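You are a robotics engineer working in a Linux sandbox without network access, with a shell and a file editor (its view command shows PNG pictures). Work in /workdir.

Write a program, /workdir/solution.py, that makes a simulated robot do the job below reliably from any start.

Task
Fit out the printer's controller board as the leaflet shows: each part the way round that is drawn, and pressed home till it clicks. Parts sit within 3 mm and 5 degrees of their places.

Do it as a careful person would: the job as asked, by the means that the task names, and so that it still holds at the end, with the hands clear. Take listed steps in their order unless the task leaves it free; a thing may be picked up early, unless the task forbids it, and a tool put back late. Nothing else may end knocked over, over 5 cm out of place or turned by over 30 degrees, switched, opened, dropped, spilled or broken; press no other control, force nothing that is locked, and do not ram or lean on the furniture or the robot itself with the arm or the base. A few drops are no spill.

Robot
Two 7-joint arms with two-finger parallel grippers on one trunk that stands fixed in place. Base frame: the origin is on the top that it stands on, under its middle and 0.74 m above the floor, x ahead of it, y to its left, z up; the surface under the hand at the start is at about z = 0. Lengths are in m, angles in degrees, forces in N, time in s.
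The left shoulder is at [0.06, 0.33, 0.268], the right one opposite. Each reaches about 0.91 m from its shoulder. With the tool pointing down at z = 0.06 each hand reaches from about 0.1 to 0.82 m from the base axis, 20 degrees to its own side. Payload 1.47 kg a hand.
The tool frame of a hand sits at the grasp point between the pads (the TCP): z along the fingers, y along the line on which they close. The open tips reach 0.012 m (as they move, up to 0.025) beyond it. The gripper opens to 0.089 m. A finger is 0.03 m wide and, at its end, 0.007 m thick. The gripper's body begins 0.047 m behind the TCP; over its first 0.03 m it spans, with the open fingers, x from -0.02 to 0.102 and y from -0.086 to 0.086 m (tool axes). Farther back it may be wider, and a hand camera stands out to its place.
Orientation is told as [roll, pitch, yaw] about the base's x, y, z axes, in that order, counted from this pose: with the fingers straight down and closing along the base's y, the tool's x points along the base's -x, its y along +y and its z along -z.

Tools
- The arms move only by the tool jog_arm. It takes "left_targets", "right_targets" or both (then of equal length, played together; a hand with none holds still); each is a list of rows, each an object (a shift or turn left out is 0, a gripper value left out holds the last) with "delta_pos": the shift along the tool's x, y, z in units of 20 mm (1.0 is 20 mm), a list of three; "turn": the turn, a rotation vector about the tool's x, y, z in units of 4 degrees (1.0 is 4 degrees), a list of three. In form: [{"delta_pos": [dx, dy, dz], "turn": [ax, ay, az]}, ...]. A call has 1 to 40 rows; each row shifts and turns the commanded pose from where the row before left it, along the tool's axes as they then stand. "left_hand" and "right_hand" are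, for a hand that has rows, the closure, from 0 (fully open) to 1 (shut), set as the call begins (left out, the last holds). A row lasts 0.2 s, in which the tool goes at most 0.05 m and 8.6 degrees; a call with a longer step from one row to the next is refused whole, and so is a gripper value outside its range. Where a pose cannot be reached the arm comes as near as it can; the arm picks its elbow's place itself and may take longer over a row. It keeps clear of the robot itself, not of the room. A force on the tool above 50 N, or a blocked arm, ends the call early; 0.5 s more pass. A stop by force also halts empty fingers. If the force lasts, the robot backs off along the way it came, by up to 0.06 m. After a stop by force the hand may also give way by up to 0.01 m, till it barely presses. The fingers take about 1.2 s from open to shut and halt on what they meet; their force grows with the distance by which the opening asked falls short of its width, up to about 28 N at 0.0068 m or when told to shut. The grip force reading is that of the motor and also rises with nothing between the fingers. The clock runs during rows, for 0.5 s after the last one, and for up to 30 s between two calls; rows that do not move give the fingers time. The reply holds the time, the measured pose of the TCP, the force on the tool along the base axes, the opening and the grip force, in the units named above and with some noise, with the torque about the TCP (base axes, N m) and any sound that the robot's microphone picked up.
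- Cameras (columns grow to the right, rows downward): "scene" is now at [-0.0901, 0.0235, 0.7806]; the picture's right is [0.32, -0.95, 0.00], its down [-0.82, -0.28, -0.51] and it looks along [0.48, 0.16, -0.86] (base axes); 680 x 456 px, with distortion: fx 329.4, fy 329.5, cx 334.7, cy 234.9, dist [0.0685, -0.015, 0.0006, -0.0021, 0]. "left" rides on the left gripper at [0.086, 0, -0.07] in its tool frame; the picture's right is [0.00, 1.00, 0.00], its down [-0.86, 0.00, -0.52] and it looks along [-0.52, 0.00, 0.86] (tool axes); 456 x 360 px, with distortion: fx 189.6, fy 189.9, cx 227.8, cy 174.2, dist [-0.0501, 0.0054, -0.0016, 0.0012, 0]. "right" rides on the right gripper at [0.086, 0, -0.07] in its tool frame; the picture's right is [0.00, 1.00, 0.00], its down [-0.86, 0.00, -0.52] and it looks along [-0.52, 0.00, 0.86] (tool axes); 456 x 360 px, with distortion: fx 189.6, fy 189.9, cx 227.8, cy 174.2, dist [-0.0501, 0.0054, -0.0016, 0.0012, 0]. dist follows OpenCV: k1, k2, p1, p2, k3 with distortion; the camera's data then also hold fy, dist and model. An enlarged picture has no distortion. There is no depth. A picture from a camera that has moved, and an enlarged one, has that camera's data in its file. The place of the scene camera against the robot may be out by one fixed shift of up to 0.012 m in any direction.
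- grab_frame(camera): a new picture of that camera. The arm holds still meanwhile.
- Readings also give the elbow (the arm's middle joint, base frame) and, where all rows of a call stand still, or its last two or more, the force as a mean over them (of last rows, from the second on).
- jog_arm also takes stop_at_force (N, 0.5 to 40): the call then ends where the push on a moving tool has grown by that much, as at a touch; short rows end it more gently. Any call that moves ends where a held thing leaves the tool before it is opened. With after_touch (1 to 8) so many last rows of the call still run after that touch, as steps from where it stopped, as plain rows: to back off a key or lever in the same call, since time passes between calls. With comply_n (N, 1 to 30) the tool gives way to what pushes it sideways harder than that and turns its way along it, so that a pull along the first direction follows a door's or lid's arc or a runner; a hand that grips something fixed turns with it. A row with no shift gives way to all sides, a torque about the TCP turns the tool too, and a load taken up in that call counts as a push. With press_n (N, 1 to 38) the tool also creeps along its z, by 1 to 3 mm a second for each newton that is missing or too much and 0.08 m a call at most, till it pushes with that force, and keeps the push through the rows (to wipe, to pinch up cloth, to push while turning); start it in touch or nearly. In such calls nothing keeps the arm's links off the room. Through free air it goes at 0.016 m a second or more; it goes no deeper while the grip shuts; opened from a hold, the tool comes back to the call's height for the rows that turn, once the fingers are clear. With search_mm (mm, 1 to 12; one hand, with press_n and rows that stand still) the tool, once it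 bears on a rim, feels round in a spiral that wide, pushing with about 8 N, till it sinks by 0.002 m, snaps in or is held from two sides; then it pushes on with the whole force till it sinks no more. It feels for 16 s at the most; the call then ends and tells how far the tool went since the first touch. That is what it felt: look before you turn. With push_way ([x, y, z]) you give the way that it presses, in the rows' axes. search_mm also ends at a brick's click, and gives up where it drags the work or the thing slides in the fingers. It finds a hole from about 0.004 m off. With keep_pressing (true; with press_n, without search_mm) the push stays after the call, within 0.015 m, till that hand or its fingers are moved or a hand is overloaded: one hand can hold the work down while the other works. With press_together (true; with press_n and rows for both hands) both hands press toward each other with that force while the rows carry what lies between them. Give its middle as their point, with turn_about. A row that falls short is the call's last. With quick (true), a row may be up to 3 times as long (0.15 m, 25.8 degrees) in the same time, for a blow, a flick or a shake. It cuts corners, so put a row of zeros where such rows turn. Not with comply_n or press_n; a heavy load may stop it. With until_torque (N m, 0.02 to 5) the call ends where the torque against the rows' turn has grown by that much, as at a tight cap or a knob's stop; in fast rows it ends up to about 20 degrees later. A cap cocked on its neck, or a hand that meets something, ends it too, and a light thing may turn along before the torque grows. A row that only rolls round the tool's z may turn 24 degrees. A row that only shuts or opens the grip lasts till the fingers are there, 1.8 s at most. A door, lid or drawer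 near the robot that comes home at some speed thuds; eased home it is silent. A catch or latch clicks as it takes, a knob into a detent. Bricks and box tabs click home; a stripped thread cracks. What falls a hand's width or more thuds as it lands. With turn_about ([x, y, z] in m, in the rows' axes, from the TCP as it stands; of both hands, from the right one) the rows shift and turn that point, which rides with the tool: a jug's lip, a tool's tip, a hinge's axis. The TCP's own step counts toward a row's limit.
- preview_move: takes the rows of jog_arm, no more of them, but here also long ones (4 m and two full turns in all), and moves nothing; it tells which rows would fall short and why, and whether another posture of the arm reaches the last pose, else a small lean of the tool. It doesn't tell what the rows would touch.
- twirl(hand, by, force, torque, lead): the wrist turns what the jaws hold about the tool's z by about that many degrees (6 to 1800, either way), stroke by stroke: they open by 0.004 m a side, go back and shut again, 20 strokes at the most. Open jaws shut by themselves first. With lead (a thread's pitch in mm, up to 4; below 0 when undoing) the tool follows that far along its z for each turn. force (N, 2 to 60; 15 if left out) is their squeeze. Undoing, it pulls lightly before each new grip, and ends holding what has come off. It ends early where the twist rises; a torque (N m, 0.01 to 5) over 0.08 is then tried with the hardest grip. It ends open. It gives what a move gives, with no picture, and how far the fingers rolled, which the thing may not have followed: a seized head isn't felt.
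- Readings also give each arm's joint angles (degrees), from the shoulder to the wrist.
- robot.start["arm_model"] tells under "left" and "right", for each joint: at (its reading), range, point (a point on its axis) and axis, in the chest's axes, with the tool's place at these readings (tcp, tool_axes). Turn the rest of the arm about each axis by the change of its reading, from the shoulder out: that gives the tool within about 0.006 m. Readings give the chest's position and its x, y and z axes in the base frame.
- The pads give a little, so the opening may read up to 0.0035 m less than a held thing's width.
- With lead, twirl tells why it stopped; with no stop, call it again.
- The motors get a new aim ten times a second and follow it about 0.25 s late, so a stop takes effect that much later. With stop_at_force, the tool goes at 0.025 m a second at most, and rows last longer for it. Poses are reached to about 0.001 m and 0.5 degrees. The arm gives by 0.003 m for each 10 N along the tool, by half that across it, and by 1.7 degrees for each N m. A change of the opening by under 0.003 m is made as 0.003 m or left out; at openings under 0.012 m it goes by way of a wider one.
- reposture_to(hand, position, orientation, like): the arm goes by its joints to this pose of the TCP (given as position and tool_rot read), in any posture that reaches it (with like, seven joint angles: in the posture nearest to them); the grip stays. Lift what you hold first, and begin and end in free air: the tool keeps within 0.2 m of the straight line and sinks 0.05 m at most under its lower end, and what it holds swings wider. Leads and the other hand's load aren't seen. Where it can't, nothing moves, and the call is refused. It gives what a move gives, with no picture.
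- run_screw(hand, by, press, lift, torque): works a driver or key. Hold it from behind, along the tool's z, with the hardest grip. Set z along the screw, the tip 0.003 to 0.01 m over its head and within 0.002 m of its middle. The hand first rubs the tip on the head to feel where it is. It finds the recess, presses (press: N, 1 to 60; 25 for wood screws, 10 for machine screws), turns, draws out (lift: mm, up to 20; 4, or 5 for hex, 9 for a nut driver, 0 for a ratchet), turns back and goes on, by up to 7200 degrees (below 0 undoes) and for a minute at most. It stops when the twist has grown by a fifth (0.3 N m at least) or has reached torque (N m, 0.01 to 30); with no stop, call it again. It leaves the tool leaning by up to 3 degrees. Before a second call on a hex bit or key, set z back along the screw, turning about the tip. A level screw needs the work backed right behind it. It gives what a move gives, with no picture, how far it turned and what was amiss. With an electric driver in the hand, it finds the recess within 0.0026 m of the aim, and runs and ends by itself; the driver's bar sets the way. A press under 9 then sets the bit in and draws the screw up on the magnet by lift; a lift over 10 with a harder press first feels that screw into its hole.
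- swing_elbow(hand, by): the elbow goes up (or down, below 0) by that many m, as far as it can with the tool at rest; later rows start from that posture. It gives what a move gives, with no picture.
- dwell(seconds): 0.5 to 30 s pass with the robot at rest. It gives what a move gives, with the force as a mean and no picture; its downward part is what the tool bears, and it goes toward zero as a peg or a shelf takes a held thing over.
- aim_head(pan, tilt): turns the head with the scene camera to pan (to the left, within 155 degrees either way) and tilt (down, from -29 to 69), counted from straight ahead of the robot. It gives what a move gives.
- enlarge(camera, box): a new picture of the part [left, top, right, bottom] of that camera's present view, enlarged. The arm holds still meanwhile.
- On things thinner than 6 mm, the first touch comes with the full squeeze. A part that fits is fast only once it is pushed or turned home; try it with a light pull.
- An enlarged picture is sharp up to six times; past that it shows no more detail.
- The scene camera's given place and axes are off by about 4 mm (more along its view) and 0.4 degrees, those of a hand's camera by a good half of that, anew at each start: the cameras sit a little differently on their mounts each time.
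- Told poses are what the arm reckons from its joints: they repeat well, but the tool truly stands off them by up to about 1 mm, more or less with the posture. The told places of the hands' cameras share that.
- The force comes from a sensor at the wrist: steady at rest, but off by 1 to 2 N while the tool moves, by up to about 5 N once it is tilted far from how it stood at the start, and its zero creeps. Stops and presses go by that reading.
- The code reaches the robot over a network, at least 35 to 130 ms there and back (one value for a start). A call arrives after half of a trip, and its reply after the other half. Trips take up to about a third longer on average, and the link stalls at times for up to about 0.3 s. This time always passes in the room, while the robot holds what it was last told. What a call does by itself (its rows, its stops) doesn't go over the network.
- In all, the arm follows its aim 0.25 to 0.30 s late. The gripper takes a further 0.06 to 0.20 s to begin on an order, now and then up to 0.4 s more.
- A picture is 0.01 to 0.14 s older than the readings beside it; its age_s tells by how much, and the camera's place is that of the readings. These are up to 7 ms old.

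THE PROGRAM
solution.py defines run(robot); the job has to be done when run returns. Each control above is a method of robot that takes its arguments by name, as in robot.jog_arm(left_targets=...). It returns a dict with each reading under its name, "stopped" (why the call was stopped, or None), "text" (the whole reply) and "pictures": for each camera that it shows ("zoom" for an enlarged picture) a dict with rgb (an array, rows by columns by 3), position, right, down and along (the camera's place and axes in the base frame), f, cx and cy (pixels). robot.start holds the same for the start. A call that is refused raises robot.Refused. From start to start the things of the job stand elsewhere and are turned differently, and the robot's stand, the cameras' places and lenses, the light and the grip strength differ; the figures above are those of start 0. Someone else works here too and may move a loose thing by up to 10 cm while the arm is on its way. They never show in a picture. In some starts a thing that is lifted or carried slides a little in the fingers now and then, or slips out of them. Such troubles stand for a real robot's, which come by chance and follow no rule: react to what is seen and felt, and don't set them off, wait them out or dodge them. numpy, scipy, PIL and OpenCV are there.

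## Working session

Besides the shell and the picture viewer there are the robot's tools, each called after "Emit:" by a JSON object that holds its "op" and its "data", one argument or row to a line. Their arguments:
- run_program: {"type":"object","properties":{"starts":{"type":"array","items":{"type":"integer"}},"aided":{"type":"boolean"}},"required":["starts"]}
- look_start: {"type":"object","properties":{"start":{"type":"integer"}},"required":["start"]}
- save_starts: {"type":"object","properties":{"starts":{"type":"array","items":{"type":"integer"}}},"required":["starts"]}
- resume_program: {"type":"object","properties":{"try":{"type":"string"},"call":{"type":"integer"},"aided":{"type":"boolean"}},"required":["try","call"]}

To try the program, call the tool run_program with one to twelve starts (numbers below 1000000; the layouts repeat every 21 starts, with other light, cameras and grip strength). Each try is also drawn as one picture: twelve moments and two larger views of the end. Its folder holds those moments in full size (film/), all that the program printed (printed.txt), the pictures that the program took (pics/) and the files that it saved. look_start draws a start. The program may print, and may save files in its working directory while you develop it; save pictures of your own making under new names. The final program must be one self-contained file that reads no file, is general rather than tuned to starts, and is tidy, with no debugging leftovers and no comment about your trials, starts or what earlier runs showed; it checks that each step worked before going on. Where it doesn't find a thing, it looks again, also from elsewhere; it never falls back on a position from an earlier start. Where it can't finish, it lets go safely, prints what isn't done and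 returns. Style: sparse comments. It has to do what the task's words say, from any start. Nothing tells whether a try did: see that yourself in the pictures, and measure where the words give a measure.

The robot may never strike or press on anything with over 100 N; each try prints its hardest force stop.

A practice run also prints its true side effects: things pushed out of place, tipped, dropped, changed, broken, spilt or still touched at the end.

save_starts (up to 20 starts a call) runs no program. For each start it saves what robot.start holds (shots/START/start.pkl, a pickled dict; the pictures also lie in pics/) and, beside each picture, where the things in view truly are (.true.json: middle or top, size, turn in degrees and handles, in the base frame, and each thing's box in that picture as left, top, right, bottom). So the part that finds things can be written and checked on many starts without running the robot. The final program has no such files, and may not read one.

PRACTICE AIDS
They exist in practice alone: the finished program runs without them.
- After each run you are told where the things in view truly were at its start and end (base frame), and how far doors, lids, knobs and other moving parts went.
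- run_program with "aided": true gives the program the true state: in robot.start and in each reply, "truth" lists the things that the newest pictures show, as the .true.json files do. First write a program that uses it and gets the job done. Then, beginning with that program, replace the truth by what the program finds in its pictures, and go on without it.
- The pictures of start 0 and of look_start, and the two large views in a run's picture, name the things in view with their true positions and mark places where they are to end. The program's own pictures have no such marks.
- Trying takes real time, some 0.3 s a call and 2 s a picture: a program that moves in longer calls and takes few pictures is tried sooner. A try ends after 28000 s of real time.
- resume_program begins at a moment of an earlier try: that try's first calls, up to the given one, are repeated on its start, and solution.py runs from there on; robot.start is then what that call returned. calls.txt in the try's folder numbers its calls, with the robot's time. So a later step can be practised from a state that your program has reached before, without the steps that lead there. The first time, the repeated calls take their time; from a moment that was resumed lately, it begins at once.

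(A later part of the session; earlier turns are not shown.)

```bash
cd /workdir; ls; wc -l src/*; ls runs | tail -20
```

```text
ba.py
ba2.py
build.py
core.py
devhead.py
dv.py
ed.py
fake.py
fk.sh
kin.py
lg.py
lib0.py
mosaic.py
pics
rect.py
runs
shots
showtrue.py
sk.py
solution.py
src
st.py
st2.py
st3.py
start0
survey.py
t1.py
t10.py
t11.py
t12.py
t13.py
t14.py
t15.py
t16.py
t17.py
t18.py
t19.py
t2.py
t20.py
t21.py
t22.py
t23.py
t24.py
t25.py
t26.py
t27.py
t28.py
t3.py
t30.py
t31.py
t4.py
t40.py
t41.py
t42.py
t43.py
t44.py
t45.py
t46.py
t5.py
t50.py
t51.py
t52.py
t53.py
t6.py
t60.py
t61.py
t62.py
t63.py
t64.py
t7.py
t8.py
t9.py
tmp
vs.py
x1.py
x10.py
x11.py
x12.py
x13.py
x14.py
x15.py
x2.py
x3.py
x4.py
x5.py
x7.py
x8.py
x9.py
    88 src/a_head.py
    79 src/b_kin.py
   118 src/c_shapes.py
   197 src/d_things.py
   355 src/e_vision.py
   204 src/f_space.py
   348 src/g_rig.py
   203 src/h_find.py
   311 src/i_plan.py
   133 src/j_look.py
   358 src/k_skills.py
    96 src/l_main.py
  2490 total
029_start5
030_start10
030_start5
030_start7
031_start10
031_start14
031_start19
031_start5
032_start0
032_start1
032_start11
032_start12
032_start13
032_start2
032_start3
032_start4
032_start6
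032_start7
032_start8
032_start9
```

```bash
cd /workdir; cat src/k_skills.py
```

```text
# ---------------------------------------------------------------- handling

def depth(thing, grip):
    """How far a thing reaches in between the fingers."""
    inmost = apply(grip.held, corners(thing.shape.lo, thing.shape.hi))[:, 2].min()
    return min(tip_reach(grip.width) - inmost, 0.03)


def shut(arm, thing, grip):
    """Closes the fingers on a thing and makes sure that they have it; one that lay astray may be had anyhow."""
    arm.grip(grip.width - 0.0033 if thin(thing) else 0)
    note('shut', arm.hand, thing.kind.name, arm.width * 1000, 'for', grip.width * 1000, 'F', arm.reading('grip_force'), arm.force, diff(thing.T @ inv(grip.held), arm.T))  #D
    anyhow = thing.astray and not thing.kind.large
    if not arm.squeezes or not (arm.width > 1.2 * MM if anyhow else -min(0.004, grip.width / 2) < arm.width - grip.width < 0.002):
        raise Trouble(f'the fingers did not close on the {thing.kind.name}')
    thing.rebase(arm)
    thing.own[1, 3] += (apply(grip.held, thing.shape.middle) - apply(thing.own, thing.shape.middle))[1]
    arm.holds_at, thing.misses, thing.proven = arm.width, 0, True
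    arm.rig.last_seen.pop(thing.kind, None)


def lift(arm):
    """Lifts the load, aslant if something overhangs it, and by feel if it may be caught."""
    thing, space = arm.load, arm.space()
    pts = apply(thing.own, thing.shape.rough.edges[:, :3])
    balls = np.vstack([hand_balls(arm.width), np.c_[pts, np.zeros(len(pts))]])
    ways = sorted(disc_of_shifts(0.6, 0.3) + Z, key=norm)
    way = next((way for way in ways if space.room(place(shifted(arm.T, spaced(0.012, 0.1, 0.007)[:, None] * way), balls)).min() > MM), Z)
    top = shifted(arm.T, 0.1 * way)
    if (thing.astray or norm(way) > 1) and arm.feel(shifted(arm.T, 0.04 * way), 0.004, 7):
        raise arm.rig.lose(thing, 'is caught')
    arm.toward(top, step=0.02)


def pick(way, thing, first):
    """Takes up a loose thing; the hand is over it, and first is a picture from there."""
    arm, grip, kind = way.arm, way.grip, thing.kind
    over = backed(thing.T @ inv(grip.held), 0.105)
    if gap(arm.T, over) > 0.008:
        arm.go(over, tolerance=4, still=0)
    arm.go(backed(thing.T @ inv(grip.held), depth(thing, grip) + 0.008 + 0.006 * thing.astray), width=way.opening)
    pics = [first, arm.look(thing.middle, thing.shape.radius + 0.008)]
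    keep('pick ' + thing.kind.name, pics[1], tool=arm.T, T0=thing.T, first=bare(first))  #D
    if thing.base:
        thing.T = shake_in(pics[1], thing, 2.5)
    lean = 0.7 if thing.lies_flat else 3
    found = sharpen(pics, thing, doubt((3, 3, 1.5 if thing.level is None else 0.6), (lean, lean, 5)))
    if found < (0.25 if thing.astray else 0.4):
        raise Trouble(f'the {kind.name} has moved')
    thing.proven |= found > 0.55
    target = thing.T @ inv(grip.held)
    touch = thing.lies_flat and lowest(target, grip.width) < thing.level + 0.0015
    if arm.feel(backed(target, 0.002 * touch), 0.004, 5):
        note('met', diff(target, arm.T), depth(thing, grip) * 1000)  #D
        if not thing.astray or gap(arm.T, target) > depth(thing, grip) - 0.002:
            raise Trouble('the fingers met something')
        target, touch = backed(arm.T, 0.0005), False
    elif touch and arm.feel(shifted(target, -0.003 * Z), 0.0008, 3):
        ground = lowest(arm.T, arm.width) - thing.level
        note('touch', diff(target, arm.T), ground * 1000, arm.force, v=2)  #D
        if ground > 0.0025:
            raise Trouble('the fingers met something')
        target, thing.T = shifted(target, ground * Z), shifted(thing.T, ground * Z)
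    if not thin(thing) and (touch or gap(arm.T, target) > 1.3 * MM):
        arm.go(target)
    shut(arm, thing, grip)
    lift(arm)
    check_load(arm)


def drag(rig, thing):
    """Slides a thing into the open with the shut finger tips."""
    found = (thing.astray or rig.troubles > 3) and not thing.kind.large and not thing.base and dragging(rig, thing)
    if not found:
        raise Trouble(f'there is no way to take up a {thing.kind.name}')
    (arm, path, q), believed = found, thing.T
    note('drag', thing.kind.name, thing.middle * 1000, diff(path[0], path[-1]))  #D
    arm.travel(q)
    arm.grip(OPEN)
    look_around(arm, thing)
    if gap(believed, thing.T) > 0.004:
        return
    arm.go(backed(path[0], 0.012), width=0)
    if not arm.feel(backed(path[0], -0.004), 0.001, 3) or gap(arm.T, path[0]) > 0.004:
        raise rig.lose(thing, 'is not under the finger tips')
    note('on', diff(path[0], arm.T), arm.force)  #D
    arm.jog(between(path[0], path[-1], np.linspace(0, 1, 21)[1:]) @ inv(path[0]) @ arm.aim, press_n=5)
    note('dragged', diff(path[-1], arm.T), arm.force)  #D
    thing.T = path[-1] @ inv(path[0]) @ thing.T
    arm.back_off(0.1)


def fetch(rig, plan):
    """Has a close look at a loose part, and takes it up if the plan for it still holds."""
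    kind = plan.kind
    if missing(rig, kind):
        search(rig, kind)
    loose = [thing for thing in rig.all(kind) if thing.base is not rig.board]
    for thing in loose:
        thing.settle()
        if thing.misses > (0 if thing.astray else 1):
            raise rig.lose(thing.base or thing, 'has to be looked at anew')
    loose = [thing for thing in loose if thing.astray] or loose
    if kind is CARD and loose[0].base and loose[0].vague:
        read_card(rig, loose[0])
    thing, way = plan.pick(sorted(loose, key=lambda thing: (thing.misses, thing.vague, norm(thing.middle - rig.board.middle))))
    if not way:
        return drag(rig, thing)
    note('way', kind.name, thing.middle * 1000, way.arm.hand, 'open', way.opening * 1000, way.grip.width * 1000, 'tilt', np.degrees(np.arccos(-(thing.T @ inv(way.grip.held))[2, 2].clip(-1, 1))))  #D
    arm, believed, vague = way.arm, thing.T, thing.vague
    arm.travel(way.q)
    first = look_around(arm, thing)
    path = np.array([backed(thing.T @ inv(way.grip.held), by) for by in (0.105, 0.05, 0)])
    way = reach(arm, thing, way.grip)
    if way and gap(arm.T, path[0]) < 0.04 and angle(arm.T, path[0]) < 20 and arm.space(thing).along(arm.q, path, way.opening) is not None:
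        thing.misses += 1
        pick(way, thing, first)
    elif gap(believed, thing.T) < 0.002 and angle(believed, thing.T) < 3:
        arm.barred.append(arm.q)
        raise Trouble(f'the {kind.name} can not be taken up from here')
    elif not vague and gap(believed, thing.T) > 0.008:
        thing.misses += 1


def hand_over(giver, q, way):
    """Passes the part to the other hand, which takes it by its top."""
    thing, taker, grip = giver.load, way.arm, way.grip
    giver.travel(q)
    if check_load(giver):
        return
    taker.travel(way.q)
    thing.misses += 1
    first = taker.look(thing.middle, thing.shape.radius + 0.012)
    keep('meet ' + thing.kind.name, first, tool=taker.T, T0=thing.T)  #D
    seen = Thing(thing.kind, shake_in(first, thing, 6), level=None)
    spread = doubt((1.5, 1.5, 1.5), (1.5, 1.5, 1.5))
    sharpen([first.of(thing)], seen, spread)
    taker.go(backed(seen.T @ inv(grip.held), depth(seen, grip) + 0.007), width=way.opening)
    pic = taker.look(seen.middle, seen.shape.radius + 0.008)
    keep('take ' + thing.kind.name, pic, tool=taker.T, T0=seen.T)  #D
    if sharpen([first.of(thing), pic.of(thing)], seen, spread) < 0.3:
        raise Trouble(f'the {thing.kind.name} is not where the other hand should have it')
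    note('meet', diff(thing.T, seen.T), v=2)  #D
    target = seen.T @ inv(grip.held)
    if taker.feel(target, 0.003, 4):
        raise Trouble('the hands met')
    if gap(taker.T, target) > 1.3 * MM:
        taker.go(target)
    thing.T = seen.T
    shut(taker, thing, grip)
    giver.grip(giver.width + 0.008)
    giver.back_off(0.09)
    check_load(taker)


def put_down(arm, plan, onward=True):
    """Lays the load on a free place on the table."""
    thing, kind = arm.load, arm.load.kind
    found = onward and plan.lay_by(arm, thing, arm.hold) or plan.lay_by(arm, thing, arm.hold, False)
    if not found:
        raise Trouble(f'there is no place to lay the {kind.name} down')
    rest, there, way = found
    note('lay', kind.name, there[:3, 3] * 1000, 'up', there[2, :3], 'tool', (there @ inv(thing.own))[2, 2])  #D
    tool = there @ inv(thing.own)
    arm.travel(way.q)
    check_load(arm)
    low = min(lowest(tool, arm.width), apply(tool @ thing.own, thing.shape.edges[:, :3])[:, 2].min())
    arm.go(shifted(tool, ((0.025 if thing.astray else 0.008) - low) * Z), tolerance=3)
    arm.feel(shifted(tool, (-0.006 - low) * Z), 0.001, 3)
    thing.base, thing.own, thing.level, thing.misses = None, rest, 0.0, 0
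    arm.grip(way.opening)
    arm.back_off(0.1)


# ---------------------------------------------------------------- fitting

def push(arm, forces, zero, sink, rocking=None):
    """Pushes straight down, harder step by step, till a click is heard or the tool has sunk so far; returns how far it sank.

    rocking is a frame about which the tool tips to and fro at each step, which frees a part that is wedged.
    """
    clicks, start = arm.rig.clicks, arm.T[2, 3]
    for force, rock in itertools.product(forces, range(1 + (rocking is not None))):
        stopped = arm.rock(rocking, 2) if rock else arm.bear(force, zero)
        note('rock' if rock else 'push', force, arm.force - zero, (arm.T[2, 3] - start) * 1000, arm.rig.clicks - clicks, v=2)  #D
        if stopped or arm.rig.clicks > clicks or start - arm.T[2, 3] > sink:
            break
    return start - arm.T[2, 3]


def lower(arm, by, zero):
    """Lowers the load by so much at most, giving way to the side, till it bears firmly or clicks."""
    clicks, floor = arm.rig.clicks, arm.T[2, 3] - by
    for _ in range(6):
        touched = arm.feel(shifted(arm.aim, (floor - arm.aim[2, 3]) * Z), 0.0008, 7)
        note('lower', touched, (arm.T[2, 3] - floor) * 1000, arm.force - zero, v=2)  #D
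        if not touched or arm.rig.clicks > clicks or push(arm, (9, 12), zero, 0.0015) < 0.0009 or arm.rig.clicks > clicks:
            return


def press_home(arm, thing):
    """Presses on a part that stands in its seat with the shut fingers; returns whether it clicked or is felt to be home."""
    kind, clicks = thing.kind, arm.rig.clicks
    top = 0.0075 if kind is BRIDGE else kind.shape.hi[2]
    turns = thing.T @ pose(rot(2, np.arange(0, 360, 90)) @ DOWN, (top + tip_reach(0)) * Z)
    home = turns[angle(turns, arm.T).argmin()]
    for attempt in range(3):
        arm.go(backed(home, kind.travel + 0.003))
        arm.grip(0)
        zero = arm.force
        touched = arm.feel(backed(home, -0.002), 0.0008, 3)
        proud = arm.T[2, 3] - home[2, 3]
        note('proud', kind.name, proud * 1000, touched, diff(home, arm.T))  #D
        if not touched or proud > kind.travel - 0.0005:
            return False
        if attempt:
            proud -= push(arm, (12, 20, 28, 36), zero, proud + 0.0015, shifted(thing.T, (top + proud) * Z))
        if arm.rig.clicks == clicks:
            proud -= push(arm, (15, 23, 30, 36, 41, 45, 48, 51)[3 * bool(attempt):], zero, proud + 0.0025)
        note('pressed', kind.name, proud * 1000, arm.rig.clicks - clicks)  #D
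        arm.relax()
        if arm.rig.clicks > clicks:
            return True
    return abs(proud) < 0.0012


class Fitting:
    """The fitting of the part that an arm holds into the seat at T."""

    def __init__(self, arm, T):
        self.arm, self.thing, self.kind, self.board = arm, arm.load, arm.load.kind, arm.rig.board
        self.seat = inv(self.board.T) @ T
        self.clicks, self.zero = arm.rig.clicks, None

    @property
    def rim(self):
        return self.board.T @ shifted(self.seat, self.kind.travel * Z)

    @property
    def height(self):
        """How far the part's foot is above the rim."""
        return (self.thing.T - self.rim)[2, 3]

    @property
    def clicked(self):
        return self.arm.rig.clicks > self.clicks

    def over(self, height, aside=np.zeros(3)):
        """The pose of the tool that holds the part so high over the rim, and so far aside in the board's axes."""
        return shifted(self.rim, self.board.T[:3, :3] @ (aside + height * Z)) @ inv(self.thing.own)

    def close_up(self):
        pic = self.arm.look(apply(self.rim, 0.01 * Z), self.kind.shape.radius + 0.018)
        keep('seat ' + self.kind.name, pic, T0=self.board.T, tool=self.arm.T, held=self.thing.own, seat=self.seat)  #D
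        return pic

    def fit_board(self, pics, spread):
        pics[-1].blockers[self.thing] = self.thing.shape, self.thing.T
        if sharpen(pics, self.board, spread) < 0.35 and not self.kind.large:
            raise Trouble('the board is not where it was')

    def land(self, wide):
        """Sets the foot on the rim, beside the seat: that gives the depth, which one camera can't tell closely.

        Returns False if the part has moved in the fingers.
        """
        arm, thing, beside = self.arm, self.thing, self.kind.beside
        leeway = 0.004 * (thing.misses > 1)
        arm.go(self.over(0.009 + leeway, beside), still=2)
        self.zero, close = arm.force, self.close_up()
        if check_load(arm, close):
            return False
        self.fit_board([wide, close], doubt((1, 1, 0.7), (0.15, 0.15, 0.5)))
        arm.go(self.over(0.007 + leeway, beside))
        if not arm.feel(self.over(-0.004 - leeway, beside), 0.0006, 2.5) or self.height > 0.0055 + leeway:
            raise Trouble(f'the {self.kind.name} does not land on the rim of its seat')
        note('rim', self.kind.name, arm.hand, self.height * 1000)  #D
        sight = thing.middle - close.eye
        thing.T = shifted(thing.T, -self.height * sight / sight[2])
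        return True

    def enter(self, nudge):
        """Lines the part up with its seat and pushes it in as far as the fingers' hold allows; returns whether it stands."""
        arm, thing, kind = self.arm, self.thing, self.kind
        close = self.close_up()
        sharpen([close], thing, doubt((1, 0.5, 0.05), (1, 2, 1), arm.T[:3, :3]))
        self.fit_board([close], doubt((1, 1, 0), (0, 0, 0.15)))
        aside = nudge * unit((inv(self.board.T) @ arm.T)[:3, 0] * (1, 1, 0))
        arm.jog([shifted(arm.aim, (0.002 - self.height) * Z), self.over(0.002, aside)])
        note('aim', diff(self.over(0.002, aside), arm.T), v=2)  #D
        lower(arm, kind.travel + 0.004, self.zero)
        note('lowered', kind.name, self.height * 1000, 'of', kind.travel * 1000, diff(self.over(self.height), arm.T), arm.force - self.zero, arm.rig.clicks - self.clicks)  #D
        for _ in range(3):
            if not self.clicked and kind is not PILLAR and self.height < -0.6 * MM:
                if self.height > -3 * MM:
                    push(arm, (15, 18, 21, 24), self.zero, self.height + 3.3 * MM, self.rim)
                else:
                    push(arm, (17,), self.zero, 1)
            arm.relax()
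            if self.clicked:
                return True
            check_load(arm)
            note('in', kind.name, self.height * 1000, diff(self.board.T @ self.seat, thing.T))  #D
            if not -2.5 * MM < self.height < -0.6 * MM:
                break
        enough = 3 * MM - kind.travel if kind is PILLAR else -1.7 * MM
        return -3 * MM - kind.travel < self.height < enough and thing.T[2, 2] > (0.9995 if kind.large else 0.99)

    def let_go(self):
        """Leaves the part in its seat, and presses it home unless it has clicked or needs no pressing."""
        arm, thing = self.arm, self.thing
        inmost, standing = depth(thing, arm.hold), thing.T
        thing.base, thing.own = self.board, self.seat
        try:
            arm.grip(arm.width + 0.005)
            if not self.clicked and self.kind is not PILLAR:
                arm.back_off(inmost + 0.005)
                if not press_home(arm, thing):
                    raise Trouble(f'the {self.kind.name} does not click home')
        except Trouble:
            thing.base, thing.own, thing.level, thing.misses = None, standing, None, 0
            raise
        finally:
            arm.back_off(0.08)


def peek(arm):
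    """Shifts a wide load across the board, so that the hand's camera sees past it."""
    for by in (0.07, -0.12):
        path = shifted(arm.T, np.linspace(0, by, 4)[:, None] * arm.rig.board.T[:3, 1])
        space = arm.space(other=arm.other.q)
        if space.room(place(path, arm.balls())).min() > 0.01 and space.along(arm.q, path, arm.width) is not None:
            return arm.toward(path[-1])


def insert(arm, T, q):
    """Sets the load into its seat, which is at T, and presses it home."""
    fitting, thing, kind = Fitting(arm, T), arm.load, arm.load.kind
    arm.travel(q)
    above, slid = arm.T, check_load(arm)
    if kind.large:
        peek(arm)
    wide = find_board(arm, arm.rig.board.middle if kind.large else T[:3, 3])
    if slid or gap(above, fitting.over(0.07)) > 0.025 or angle(above, fitting.over(0)) > 10:
        return
    if kind.large:
        arm.toward(above, still=0)
    thing.misses += 1
    if not fitting.land(wide):
        return arm.back_off(0.062)
    if not any(fitting.enter(nudge * MM) for nudge in (0, 0.9, -0.9)):
        arm.toward(shifted(arm.T, (0.005 - min(fitting.height, 0)) * Z), step=0.004)
        raise Trouble(f'the {kind.name} does not go in')
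    fitting.let_go()
    show('fitted', [(arm.look(thing.middle, kind.shape.radius + 0.01).of(thing), thing.shape, thing.T)])  #D
    note('FITTED', kind.name, [(t['name'], t['centre'], t['yaw'], t['tilt']) for t in _D['truth'] if norm(np.array(t['centre']) - thing.middle) < 0.012], thing.middle * 1000, heading(thing.T))  #D
```

```bash
cd /workdir; cat src/i_plan.py src/l_main.py
```

```text
# ---------------------------------------------------------------- planning

PAD, PLATE = 0.0145, 0.016
Grip = collections.namedtuple('Grip', 'held width cost')
Reach = collections.namedtuple('Reach', 'arm grip opening q')


def backed(T, by):
    return T @ pose(p=-by * Z)


def lowest(T, width):
    hand = place(T, hand_balls(width))
    return (hand[:, 2] - hand[:, 3]).min()


def effort(arm, q):
    return strain(arm.hand, q) + norm(q - arm.q) / 250


def clasp(shape, R, tip, cost):
    """The grip with the tool's axes R and the middle of its tips near a point, both in the thing's frame; None if poor."""
    pts = (np.vstack([shape.edges[:, :3], shape.faces[:, :3]]) - tip) @ R
    pts = pts[(np.abs(pts[:, 0]) < PAD) & (np.abs(pts[:, 1]) < 0.04) & (pts[:, 2] < -0.6 * MM)]
    if len(pts) < 8:
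        return None
    lo, hi = pts[:, 1].min(), pts[:, 1].max()
    sides = [pts[np.abs(pts[:, 1] - end) < 0.8 * MM][:, ::2] for end in (lo, hi)]
    patch = (np.min([side.max(0) for side in sides], 0) - np.max([side.min(0) for side in sides], 0)) / MM
    if hi - lo > 0.06 or patch.min() < 0.8 or patch.max() < 3:
        return None
    tool = pose(R, tip + R @ (0, (lo + hi) / 2, -tip_reach(hi - lo)))
    return Grip(inv(tool), hi - lo, cost + 2 - np.prod(np.minimum(patch, 12)) ** 0.5 / 6)


def best_first(grips):
    return sorted(filter(None, grips), key=lambda grip: grip.cost)


@functools.lru_cache
def top_grips(kind):
    """Grips from above, with which a part can be fitted."""
    grips = []
    for top, yaw, aside in itertools.product(kind.tops, range(0, 360, 30 if kind is PILLAR else 90), (0, 0.007, -0.007)):
        R = rot(2, yaw) @ DOWN
        if not (kind is CARD and yaw % 180 or kind is BRIDGE and aside):
            grips.append(clasp(kind.shape, R, top * Z + aside * R[:, 0], abs(aside) * 120))
    return best_first(grips)


def tip_height(thing, at):
    """How low the finger tips may go, and how low they need go, to take a loose thing at that place."""
    pts = apply(thing.T, thing.shape.edges[:, :3])
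    height = pts[norm((pts - at)[:, :2]) < 0.04, 2]
    return max(height.min(), thing.level or 0) + np.clip(0.25 * np.ptp(height) - 0.001, 0.0003, 0.0025), height.max() - 0.02


def around(thing, things):
    return Space('left', [other for other in things if other is not thing], np.zeros((0, 4)), [thing.middle])


def thin(thing):
    return thing.kind is CARD and thing.lies_flat


def pinches(card):
    """Grips for a card that lies flat. The fingers' ends would ride up over it; their corners get a hold on its long edges."""
    grips, width = [], card.shape.hi[0] - card.shape.lo[0]
    for yaw, tilt, along in itertools.product((-90, 90), (-40, -20, 20, 40), (0.007, 0.016, 0.024)):
        R = rot(2, heading(card.T) + yaw) @ DOWN @ rot(1, tilt)
        tool = pose(R, apply(card.T, along * Z) - R @ (-0.013 * np.sign(tilt), 0, tip_reach(width)))
        tool = shifted(tool, (card.level - lowest(tool, width)) * Z)
        grips.append(Grip(inv(tool) @ card.T, width, abs(tilt) / 30 + abs(along - 0.016) * 60))
    return best_first(grips)


def free_grips(thing, others=()):
    """Grips for a thing however it lies, each as deep as the things around it allow."""
    T, shape, space, grips, lines = thing.T, thing.shape, around(thing, others), [], []
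    if thin(thing):
        return [grip for grip in pinches(thing) if fits(space, T @ inv(grip.held), grip.width, 0.006)]
    large = thing.kind.large
    for axis in np.swapaxes(thing.kind.alike[:, :3, :3], 1, 2).reshape(-1, 3) @ T[:3, :3].T:
        lines += [way for way in (axis, -axis) if abs(way[2]) < 0.75 and all(way @ line < 0.99 for line in lines)]
    asides = np.array([0, 20, -20, 42, -42, 70, -70] if large else range(-18, 19, 6)) * MM
    for across, tilt, aside in itertools.product(lines, (0, 15, -15, 30, -30, 45, -45), asides):
        down = unit(across * across[2] - Z)
        R = np.c_[np.cross(across, down), across, down] @ rot(1, tilt)
        tip = thing.middle + aside * (T[:3, 0] if large else np.cross(across, down))
        floor, enough = tip_height(thing, tip)
        tip += down * (max(floor + PLATE * abs(R[2, 0]), enough) - tip[2]) / down[2]
        for short in np.arange(0, 0.022, 0.0015):
            cost = np.degrees(np.arccos(min(-R[2, 2], 1))) / 15 + abs(aside) * 40 + short * 100
            grip = clasp(shape, T[:3, :3].T @ R, apply(inv(T), tip - short * R[:, 2]), cost)
            if fits(space, T @ inv(grip.held), grip.width, 0.006) if grip else not large:
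                grips.append(grip)
                break
    return best_first(grips)


def fits(space, T, width, play):
    """Whether the hand has room at T to close from this play onto this width."""
    return lowest(T, width) > -0.5 * MM and min(space.hand_room(T, w, table=False) for w in (width, width + play)) > 0


def low_grips(thing):
    """Grips for a thing that does not stand upright, which leave its top free for the other hand."""
    T, kind = thing.T, thing.kind
    if kind.large or thin(thing):
        return [grip for grip in free_grips(thing) if beside(grip, top_grips(kind))]
    tip = thing.middle + T[:3, 2] * (kind.waist - PLATE - kind.shape.middle[2])
    tip[2] = max(tip_height(thing, tip))
    tools = T[:3, :3].T @ rot(2, np.degrees(np.arctan2(T[1, 2], T[0, 2])) + np.array([0, 180])) @ DOWN
    return best_first(clasp(kind.shape, R, apply(inv(T), tip), 0) for R in tools if abs(R[2, 0]) > 0.9)


def beside(grip, takes):
    """Those of the grips for the other hand that this grip leaves room for."""
    giving = place(inv(grip.held), np.vstack([hand_balls(grip.width), hand_balls(grip.width + 0.008)]))
    return [take for take in takes if min(apart(place(backed(inv(take.held), by), hand_balls(take.width + 0.008)), giving)
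                                          for by in (0, 0.02, 0.05)) > 0.3 * MM]


def upright(T):
    return T[2, 2] > 0.9


@functools.lru_cache
def stands(kind):
    """The ways in which a part can be laid down, each with whether it can then be taken up for good."""
    rests = [rest @ alike for rest in kind.rests for alike in kind.alike]
    return [(rest, upright(rest) or bool(low_grips(Thing(kind, rest)))) for rest in rests]


def layings(kind, grip, onward=True):
    """The ways (rest, pose when let go) to lay a part down from this grip. It may be let go a little askew or high."""
    ways, most = [], 3 if kind.large else 20 if onward else 60
    for rest in (rest for rest, handy in stands(kind) if handy or not onward):
        down = (rest @ inv(grip.held))[:3, 2]
        lean, mid = np.degrees(np.arccos(np.clip(-down[2], -1, 1))), apply(rest, kind.shape.middle)
        askew = Rotation.from_rotvec(unit(np.cross(Z, down)) * np.clip(lean - 40, 0, most), degrees=True).as_matrix()
        freed = pose(askew, mid) @ shifted(rest, -mid)
        drop = max(-lowest(freed @ inv(grip.held), grip.width + 0.008), 0)
        if lean < 43 + most and drop < (0.007 if onward else 0.02):
            ways.append((lean + drop / MM + 30 * kind.large * (not upright(rest)), rest, shifted(freed, drop * Z)))
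    return [way[1:] for way in sorted(ways, key=lambda way: way[0])]


def approach(space, T, width, rise, table=True, way=None):
    """Poses from T back along the tool's axis, or another way, if the hand is clear at all of them."""
    path = shifted(T, np.linspace(0, rise, 5)[:, None] * (-T[:3, 2] if way is None else way))
    room = space.hand_room(path, width, table)
    return path[::2] if room[0] > 0 and room[1:].min() > 0.001 and room[-1] > 0.008 else None


def reach(arm, thing, grip, T=None):
    """How the arm comes at a thing on the table (or at T, where it will lie) for this grip; None if it can't."""
    space, tool = arm.space(thing), (thing.T if T is None else T) @ inv(grip.held)
    if norm(tool[:3, 3] - SHOULDER[arm.hand]) > 0.98 or T is None and not fits(space, tool, grip.width, 0):
        return None
    for play in (0.012, 0.007, 0.004)[thin(thing):]:
        path = approach(space, tool, grip.width + play + 0.002, 0.105, table=False)
        if path is not None:
            qs = space.stance(path, arm.q, grip.width)
            return None if qs is None else Reach(arm, grip._replace(cost=grip.cost + 1 - 80 * play), grip.width + play, qs[-1])
    return None


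def dragging(rig, thing):
    """How shut finger tips can slide a hemmed-in thing to where it can be gripped: (arm, tool poses, posture); or None."""
    space, grips = around(thing, rig.things), free_grips(thing)[:12]
    pts = apply(thing.T, thing.shape.rough.faces[:, :3])
    top, body = pose(p=np.r_[thing.middle[:2], pts[:, 2].max()]), np.c_[0.9 * pts + 0.1 * thing.middle, np.zeros(len(pts))]
    tips = [top @ pose(rot(2, yaw) @ DOWN) @ pose(p=(aside, 0, -tip_reach(0)))
            for aside in (0, 0.007, -0.007, 0.014, -0.014) for yaw in range(0, 360, 15)]
    tips = [tip for tip in tips if space.hand_room(tip, 0, False) > 0.0005]
    steps = grid(*[np.arange(-0.096, 0.097, 0.006)] * 2, np.arange(-45, 46, 15))
    for step in sorted(steps[norm(steps[:, :2]) > 0.009], key=lambda step: norm(step * (1, 1, 0.0004))):
        moves = top @ flat(*np.linspace(0, step, 9).T) @ inv(top)
        off_board = (np.abs(apply(inv(rig.board.T) @ moves[-1], thing.middle)[:2]) > (0.098, 0.055)).any()
        if off_board and thing.middle[2] > DECK or space.room(place(moves[1:], body), False).min() <= 0:
            continue
        if all(space.hand_room(shifted(moves[-1] @ thing.T @ inv(grip.held), 0.003 * Z), grip.width + 0.01, False) < 0.003 for grip in grips):
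            continue
        for tip, arm in itertools.product((tip for tip in tips if space.hand_room(moves @ tip, 0, False).min() > 0.0005), rig.arms):
            down = approach(arm.space(thing), tip, 0, 0.105, False)
            qs = None if down is None else arm.space(thing).stance([*down[::-1], *moves[::4] @ tip], arm.q, 0)
            if qs is not None:
                return arm, moves @ tip, qs[0]
    return None


def seatings(arm, kind, seat, grip):
    """Yields the ways (pose of the part, posture over it) in which the arm can bring a part home in this grip."""
    space, square = arm.space(), grip.held[2, 2] < -0.96 and norm(inv(grip.held)[:2, 3]) < 0.015
    for T in arm.rig.board.T @ seat @ kind.alike:
        tool = T @ inv(grip.held)
        path = approach(space, tool, grip.width + 0.003, kind.travel + 0.07, way=Z) if square else None
        qs = None if path is None else space.stance(path, arm.q, grip.width)
        if qs is not None:
            yield T, qs[-1]


def open_spots(rig, spots, cost, *ignored):
    """The best few of these places on the table, by their cost and the room around them, with that room."""
    things = [thing for thing in rig.things if thing not in ignored and thing.base not in rig.arms]
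    room = Space('left', things, np.vstack([column_balls(hand) for hand in HANDS]), rig.area).room
    room = np.min([room(np.c_[spots + z * Z, np.zeros(len(spots))][:, None], False) for z in (0.01, 0.1)], 0)
    chosen = []
    for i in np.argsort(cost - np.minimum(room, 0.085) + rig.rng.normal(0, 0.002 + 0.005 * rig.troubles, len(cost))):
        if len(chosen) < 12 and all(norm(spots[i] - p) > 0.05 for p, _ in chosen):
            chosen.append((spots[i], room[i]))
    return chosen


def meeting(giver, thing, grip, takes):
    """Yields where the other arm can take the part over, in one of the given grips: (giver's posture, Reach)."""
    taker, shape, takes = giver.other, thing.shape, beside(grip, takes)
    if not takes:
        return
    spaces = giver.space(thing), taker.space(thing)
    body, inward = hand_balls(0.03)[:len(BODY)], -np.sign(SHOULDER[giver.hand][1])
    spots = grid(np.arange(0.3, 0.6, 0.03), np.arange(-0.15, 0.16, 0.03), [0])
    for spot, room in open_spots(giver.rig, spots, 0.3 * norm(spots - 0.42 * X), thing)[:5]:
        for ahead, roll in itertools.product((-0.2, -0.7, 0.3), (0, 20, -20)):
            aims = unit(np.array([[ahead, inward, -1], [ahead, -inward, -1]])) @ rot(0, roll)
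            R = Rotation.align_vectors([*aims, Z], [grip.held[2, :3], -Z, grip.held[0, :3]], (1, 1, 0.01))[0].as_matrix()
            T = pose(R, spot + ((0.13 if room > 0.04 else 0.18) + 0.12 * thing.kind.large) * Z - R @ shape.middle)
            path = approach(spaces[0], T @ inv(grip.held), grip.width + 0.008, 0.09)
            qs = None if path is None or spaces[0].hand_room(path[0], 0.04) < 0.025 else spaces[0].stance(path, giver.q, grip.width)
            if qs is None:
                continue
            space = taker.space(thing)
            space.balls = np.vstack([space.balls, arm_balls(giver.hand, qs[0]) + (0, 0, 0, 0.01), place(path[0], body)])
            for take in takes[:4]:
                way = approach(space, T @ inv(take.held), take.width + 0.008, 0.07)
                ts = None if way is None or spaces[1].hand_room(way[0], 0.04) < 0.025 else space.stance(way, taker.q, take.width)
                if ts is not None:
                    yield qs[0], Reach(taker, take, take.width + 0.008, ts[-1])


class Plan:
    """The choices for bringing a part of one kind to one seat."""

    def __init__(self, rig, kind, seat):
        self.rig, self.kind, self.seat = rig, kind, seat
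        self.takes, self.known = functools.lru_cache(self.takes), {}

    def takes(self, arm):
        """The grips in which this arm can fit the part; their cost includes its strain in doing so."""
        grips = []
        for grip in top_grips(self.kind):
            strains = [strain(arm.hand, q) for _, q in itertools.islice(seatings(arm, self.kind, self.seat, grip), 2)]
            grips.append(strains and grip._replace(cost=grip.cost + 0.6 * min(strains)))
        return best_first(grips)

    def recall(self, key, work):
        """The result of some work, which is done only once for each key."""
        key = tuple(part.round(3).tobytes() if isinstance(part, np.ndarray) else part for part in key)
            self.known[key] = work()

    def last_pick(self, thing, laid=None):
        """The best pick of the thing, as it lies or will be laid, from which it gets to the seat without being put down."""
        T, arms = thing.T if laid is None else laid, self.rig.arms
        if upright(T):
            return next(self.ranked(thing, [(arm, grip) for arm in arms for grip in self.takes(arm)], laid), None)

        def passes(way):
            return self.recall((way.arm, way.grip.held), lambda: any(meeting(way.arm, thing, way.grip, self.takes(way.arm.other))))

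        grips = self.recall((T[2],), lambda: low_grips(Thing(self.kind, T)))
        options = [(arm, grip._replace(cost=grip.cost + self.takes(arm.other)[0].cost))
                   for grip in grips for arm in arms if self.takes(arm.other)]
        return next(filter(passes, self.ranked(thing, options, laid)), None)

    def ranked(self, thing, options, T=None):
        """Yields the ways to come at the thing for these arms and grips, the better ones first."""
        ways = filter(None, (reach(arm, thing, grip, T) for arm, grip in sorted(options, key=lambda option: option[1].cost)))
        while some := list(itertools.islice(ways, 8)):
            yield from sorted(some, key=lambda way: way.grip.cost + 0.6 * effort(way.arm, way.q) + self.rig.jitter())

    def lay_by(self, arm, thing, grip, onward=True):
        """Where to lay the thing, held in this grip, so that it can go on to the seat: (rest, pose, Reach); or None."""
        spots = self.rig.bare
        far = np.array([norm((spots - SHOULDER[hand])[:, :2]) for hand in HANDS])
        cost = 0.15 * norm(spots - 0.36 * X) + 0.5 * np.maximum(far.max(0) - 0.58, 0.28 - far.min(0)).clip(0)
        spots = [spot for spot, room in open_spots(self.rig, spots, cost, thing) if room > 0.02 + thing.shape.radius]
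        for (rest, freed), spot in itertools.product(layings(self.kind, grip, onward)[:2], spots):
            for turn in flat(spot[0], spot[1], self.rig.rng.permutation(np.arange(0, 360, 45))):
                way = reach(arm, thing, grip, turn @ freed)
                if way and (not onward or self.last_pick(thing, turn @ rest)):
                    return turn @ rest, turn @ freed, way
        return None

    def pick(self, things):
        """Which of the things to take up, and how: for good if that can be done, else to lay it somewhere handier."""
        for thing in things:
            way = self.last_pick(thing) if self.kind.large or not thing.astray else None
            if way:
                return thing, way
        grips = functools.lru_cache(lambda thing: free_grips(thing, self.rig.things))
        for onward, thing in itertools.product((True, False), things):
            options = [(arm, grip) for grip in grips(thing) if layings(self.kind, grip, onward) for arm in self.rig.arms]
            for way in itertools.islice(self.ranked(thing, options), 8):
                if self.lay_by(way.arm, thing, way.grip, onward):
                    return thing, way
        return things[0], None


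# ---------------------------------------------------------------- the job

def get_ready(rig):
    """Lifts the hands, calibrates their cameras and finds the things."""
    rows = {f'{arm.hand}_targets': [{'delta_pos': [0, 0, (arm.T[2, 3] - 0.4) / 0.08]}] * 4 for arm in rig.arms}
    rig.call('jog_arm', **rows)
    for arm in rig.arms:
        arm.aim = arm.T
        arm.calibrate()
    for view in ((10, 56), (30, 50), (-15, 50)):
        if missing(rig, BOARD) or missing(rig, LEAFLET):
            survey(rig, *view)
    if missing(rig, BOARD):
        raise Trouble('the board is not to be seen')


def withdraw(rig):
    """Takes the hands out of close quarters after something went wrong."""
    for arm in sorted(rig.arms, key=lambda arm: bool(arm.load)):
        try:
            if not arm.load and arm.width > MM and arm.squeezes:
                arm.grip(arm.width + 0.008)
            hand, mate = (place(one.T, one.balls()) for one in (arm, arm.other))
            room = min(apart(hand, mate), arm.space().room(hand) - 0.02)
            if room < 0.02 or room < 0.08 and arm.space().hand_room(backed(arm.T, 0.08), arm.width) > room + 0.02:
                arm.back_off(0.08)
        except Trouble as trouble:
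            note('while withdrawing', trouble)  #D
            continue


def advance(rig, plan):
    """Takes the next step toward having a part on the plan's seat."""
    arm = next((arm for arm in rig.arms if arm.load), None)
    if not arm:
        return fetch(rig, plan)
    if arm.load.misses < 3 and (plan.kind.large or not arm.load.astray):
        ways = list(seatings(arm, plan.kind, plan.seat, arm.hold))
        if ways:
            return insert(arm, *min(ways, key=lambda way: effort(arm, way[1]) + rig.jitter()))
        ways = list(itertools.islice(meeting(arm, arm.load, arm.hold, plan.takes(arm.other)), 10))
        if ways:
            return hand_over(arm, *min(ways, key=lambda way: effort(arm, way[0]) + effort(arm.other, way[1].q) + 2 * way[1].grip.cost))
    return put_down(arm, plan)


def fitted(rig, kind):
    return sum(thing.kind is kind for thing in rig.on_board())


def fill(rig, kind, seat):
    """Gets one more part of this kind home, on that seat."""
    count = fitted(rig, kind)
    rig.count_troubles(0)
    note('==', kind.name, count, 'real', int(time.time() - _D['t0']))  #D
    for _ in range(50):
        try:
            advance(rig, Plan(rig, kind, seat))
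        except Trouble as trouble:
            note('TROUBLE', trouble)  #D
            rig.count_troubles(rig.troubles + trouble.weight)
            withdraw(rig)
            if rig.troubles > 16:
                raise trouble
        if fitted(rig, kind) > count:
            return
    raise Trouble(f'no {kind.name} could be fitted')


def finish(rig):
    """Lays down whatever is still held, and takes the hands away."""
    for arm in sorted(rig.arms, key=lambda arm: not arm.load):
        for _ in range(3):
            try:
                if arm.load:
                    put_down(arm, Plan(rig, arm.load.kind, None), onward=False)
                arm.park()
                break
            except Trouble:
                withdraw(rig)


def run(robot):
    rig = Rig(robot)
    try:
        get_ready(rig)
        for kind in STEPS:
            for seat in kind.seats:
                fill(rig, kind, seat)
    except Trouble as trouble:
        print(f'Stopped: {trouble}.')
    finish(rig)
    left = [f'{kind.count - fitted(rig, kind)} {kind.name}' for kind in STEPS if fitted(rig, kind) < kind.count]
    print(f'Not fitted: {", ".join(left)}.' if left else 'All parts are fitted.')
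```

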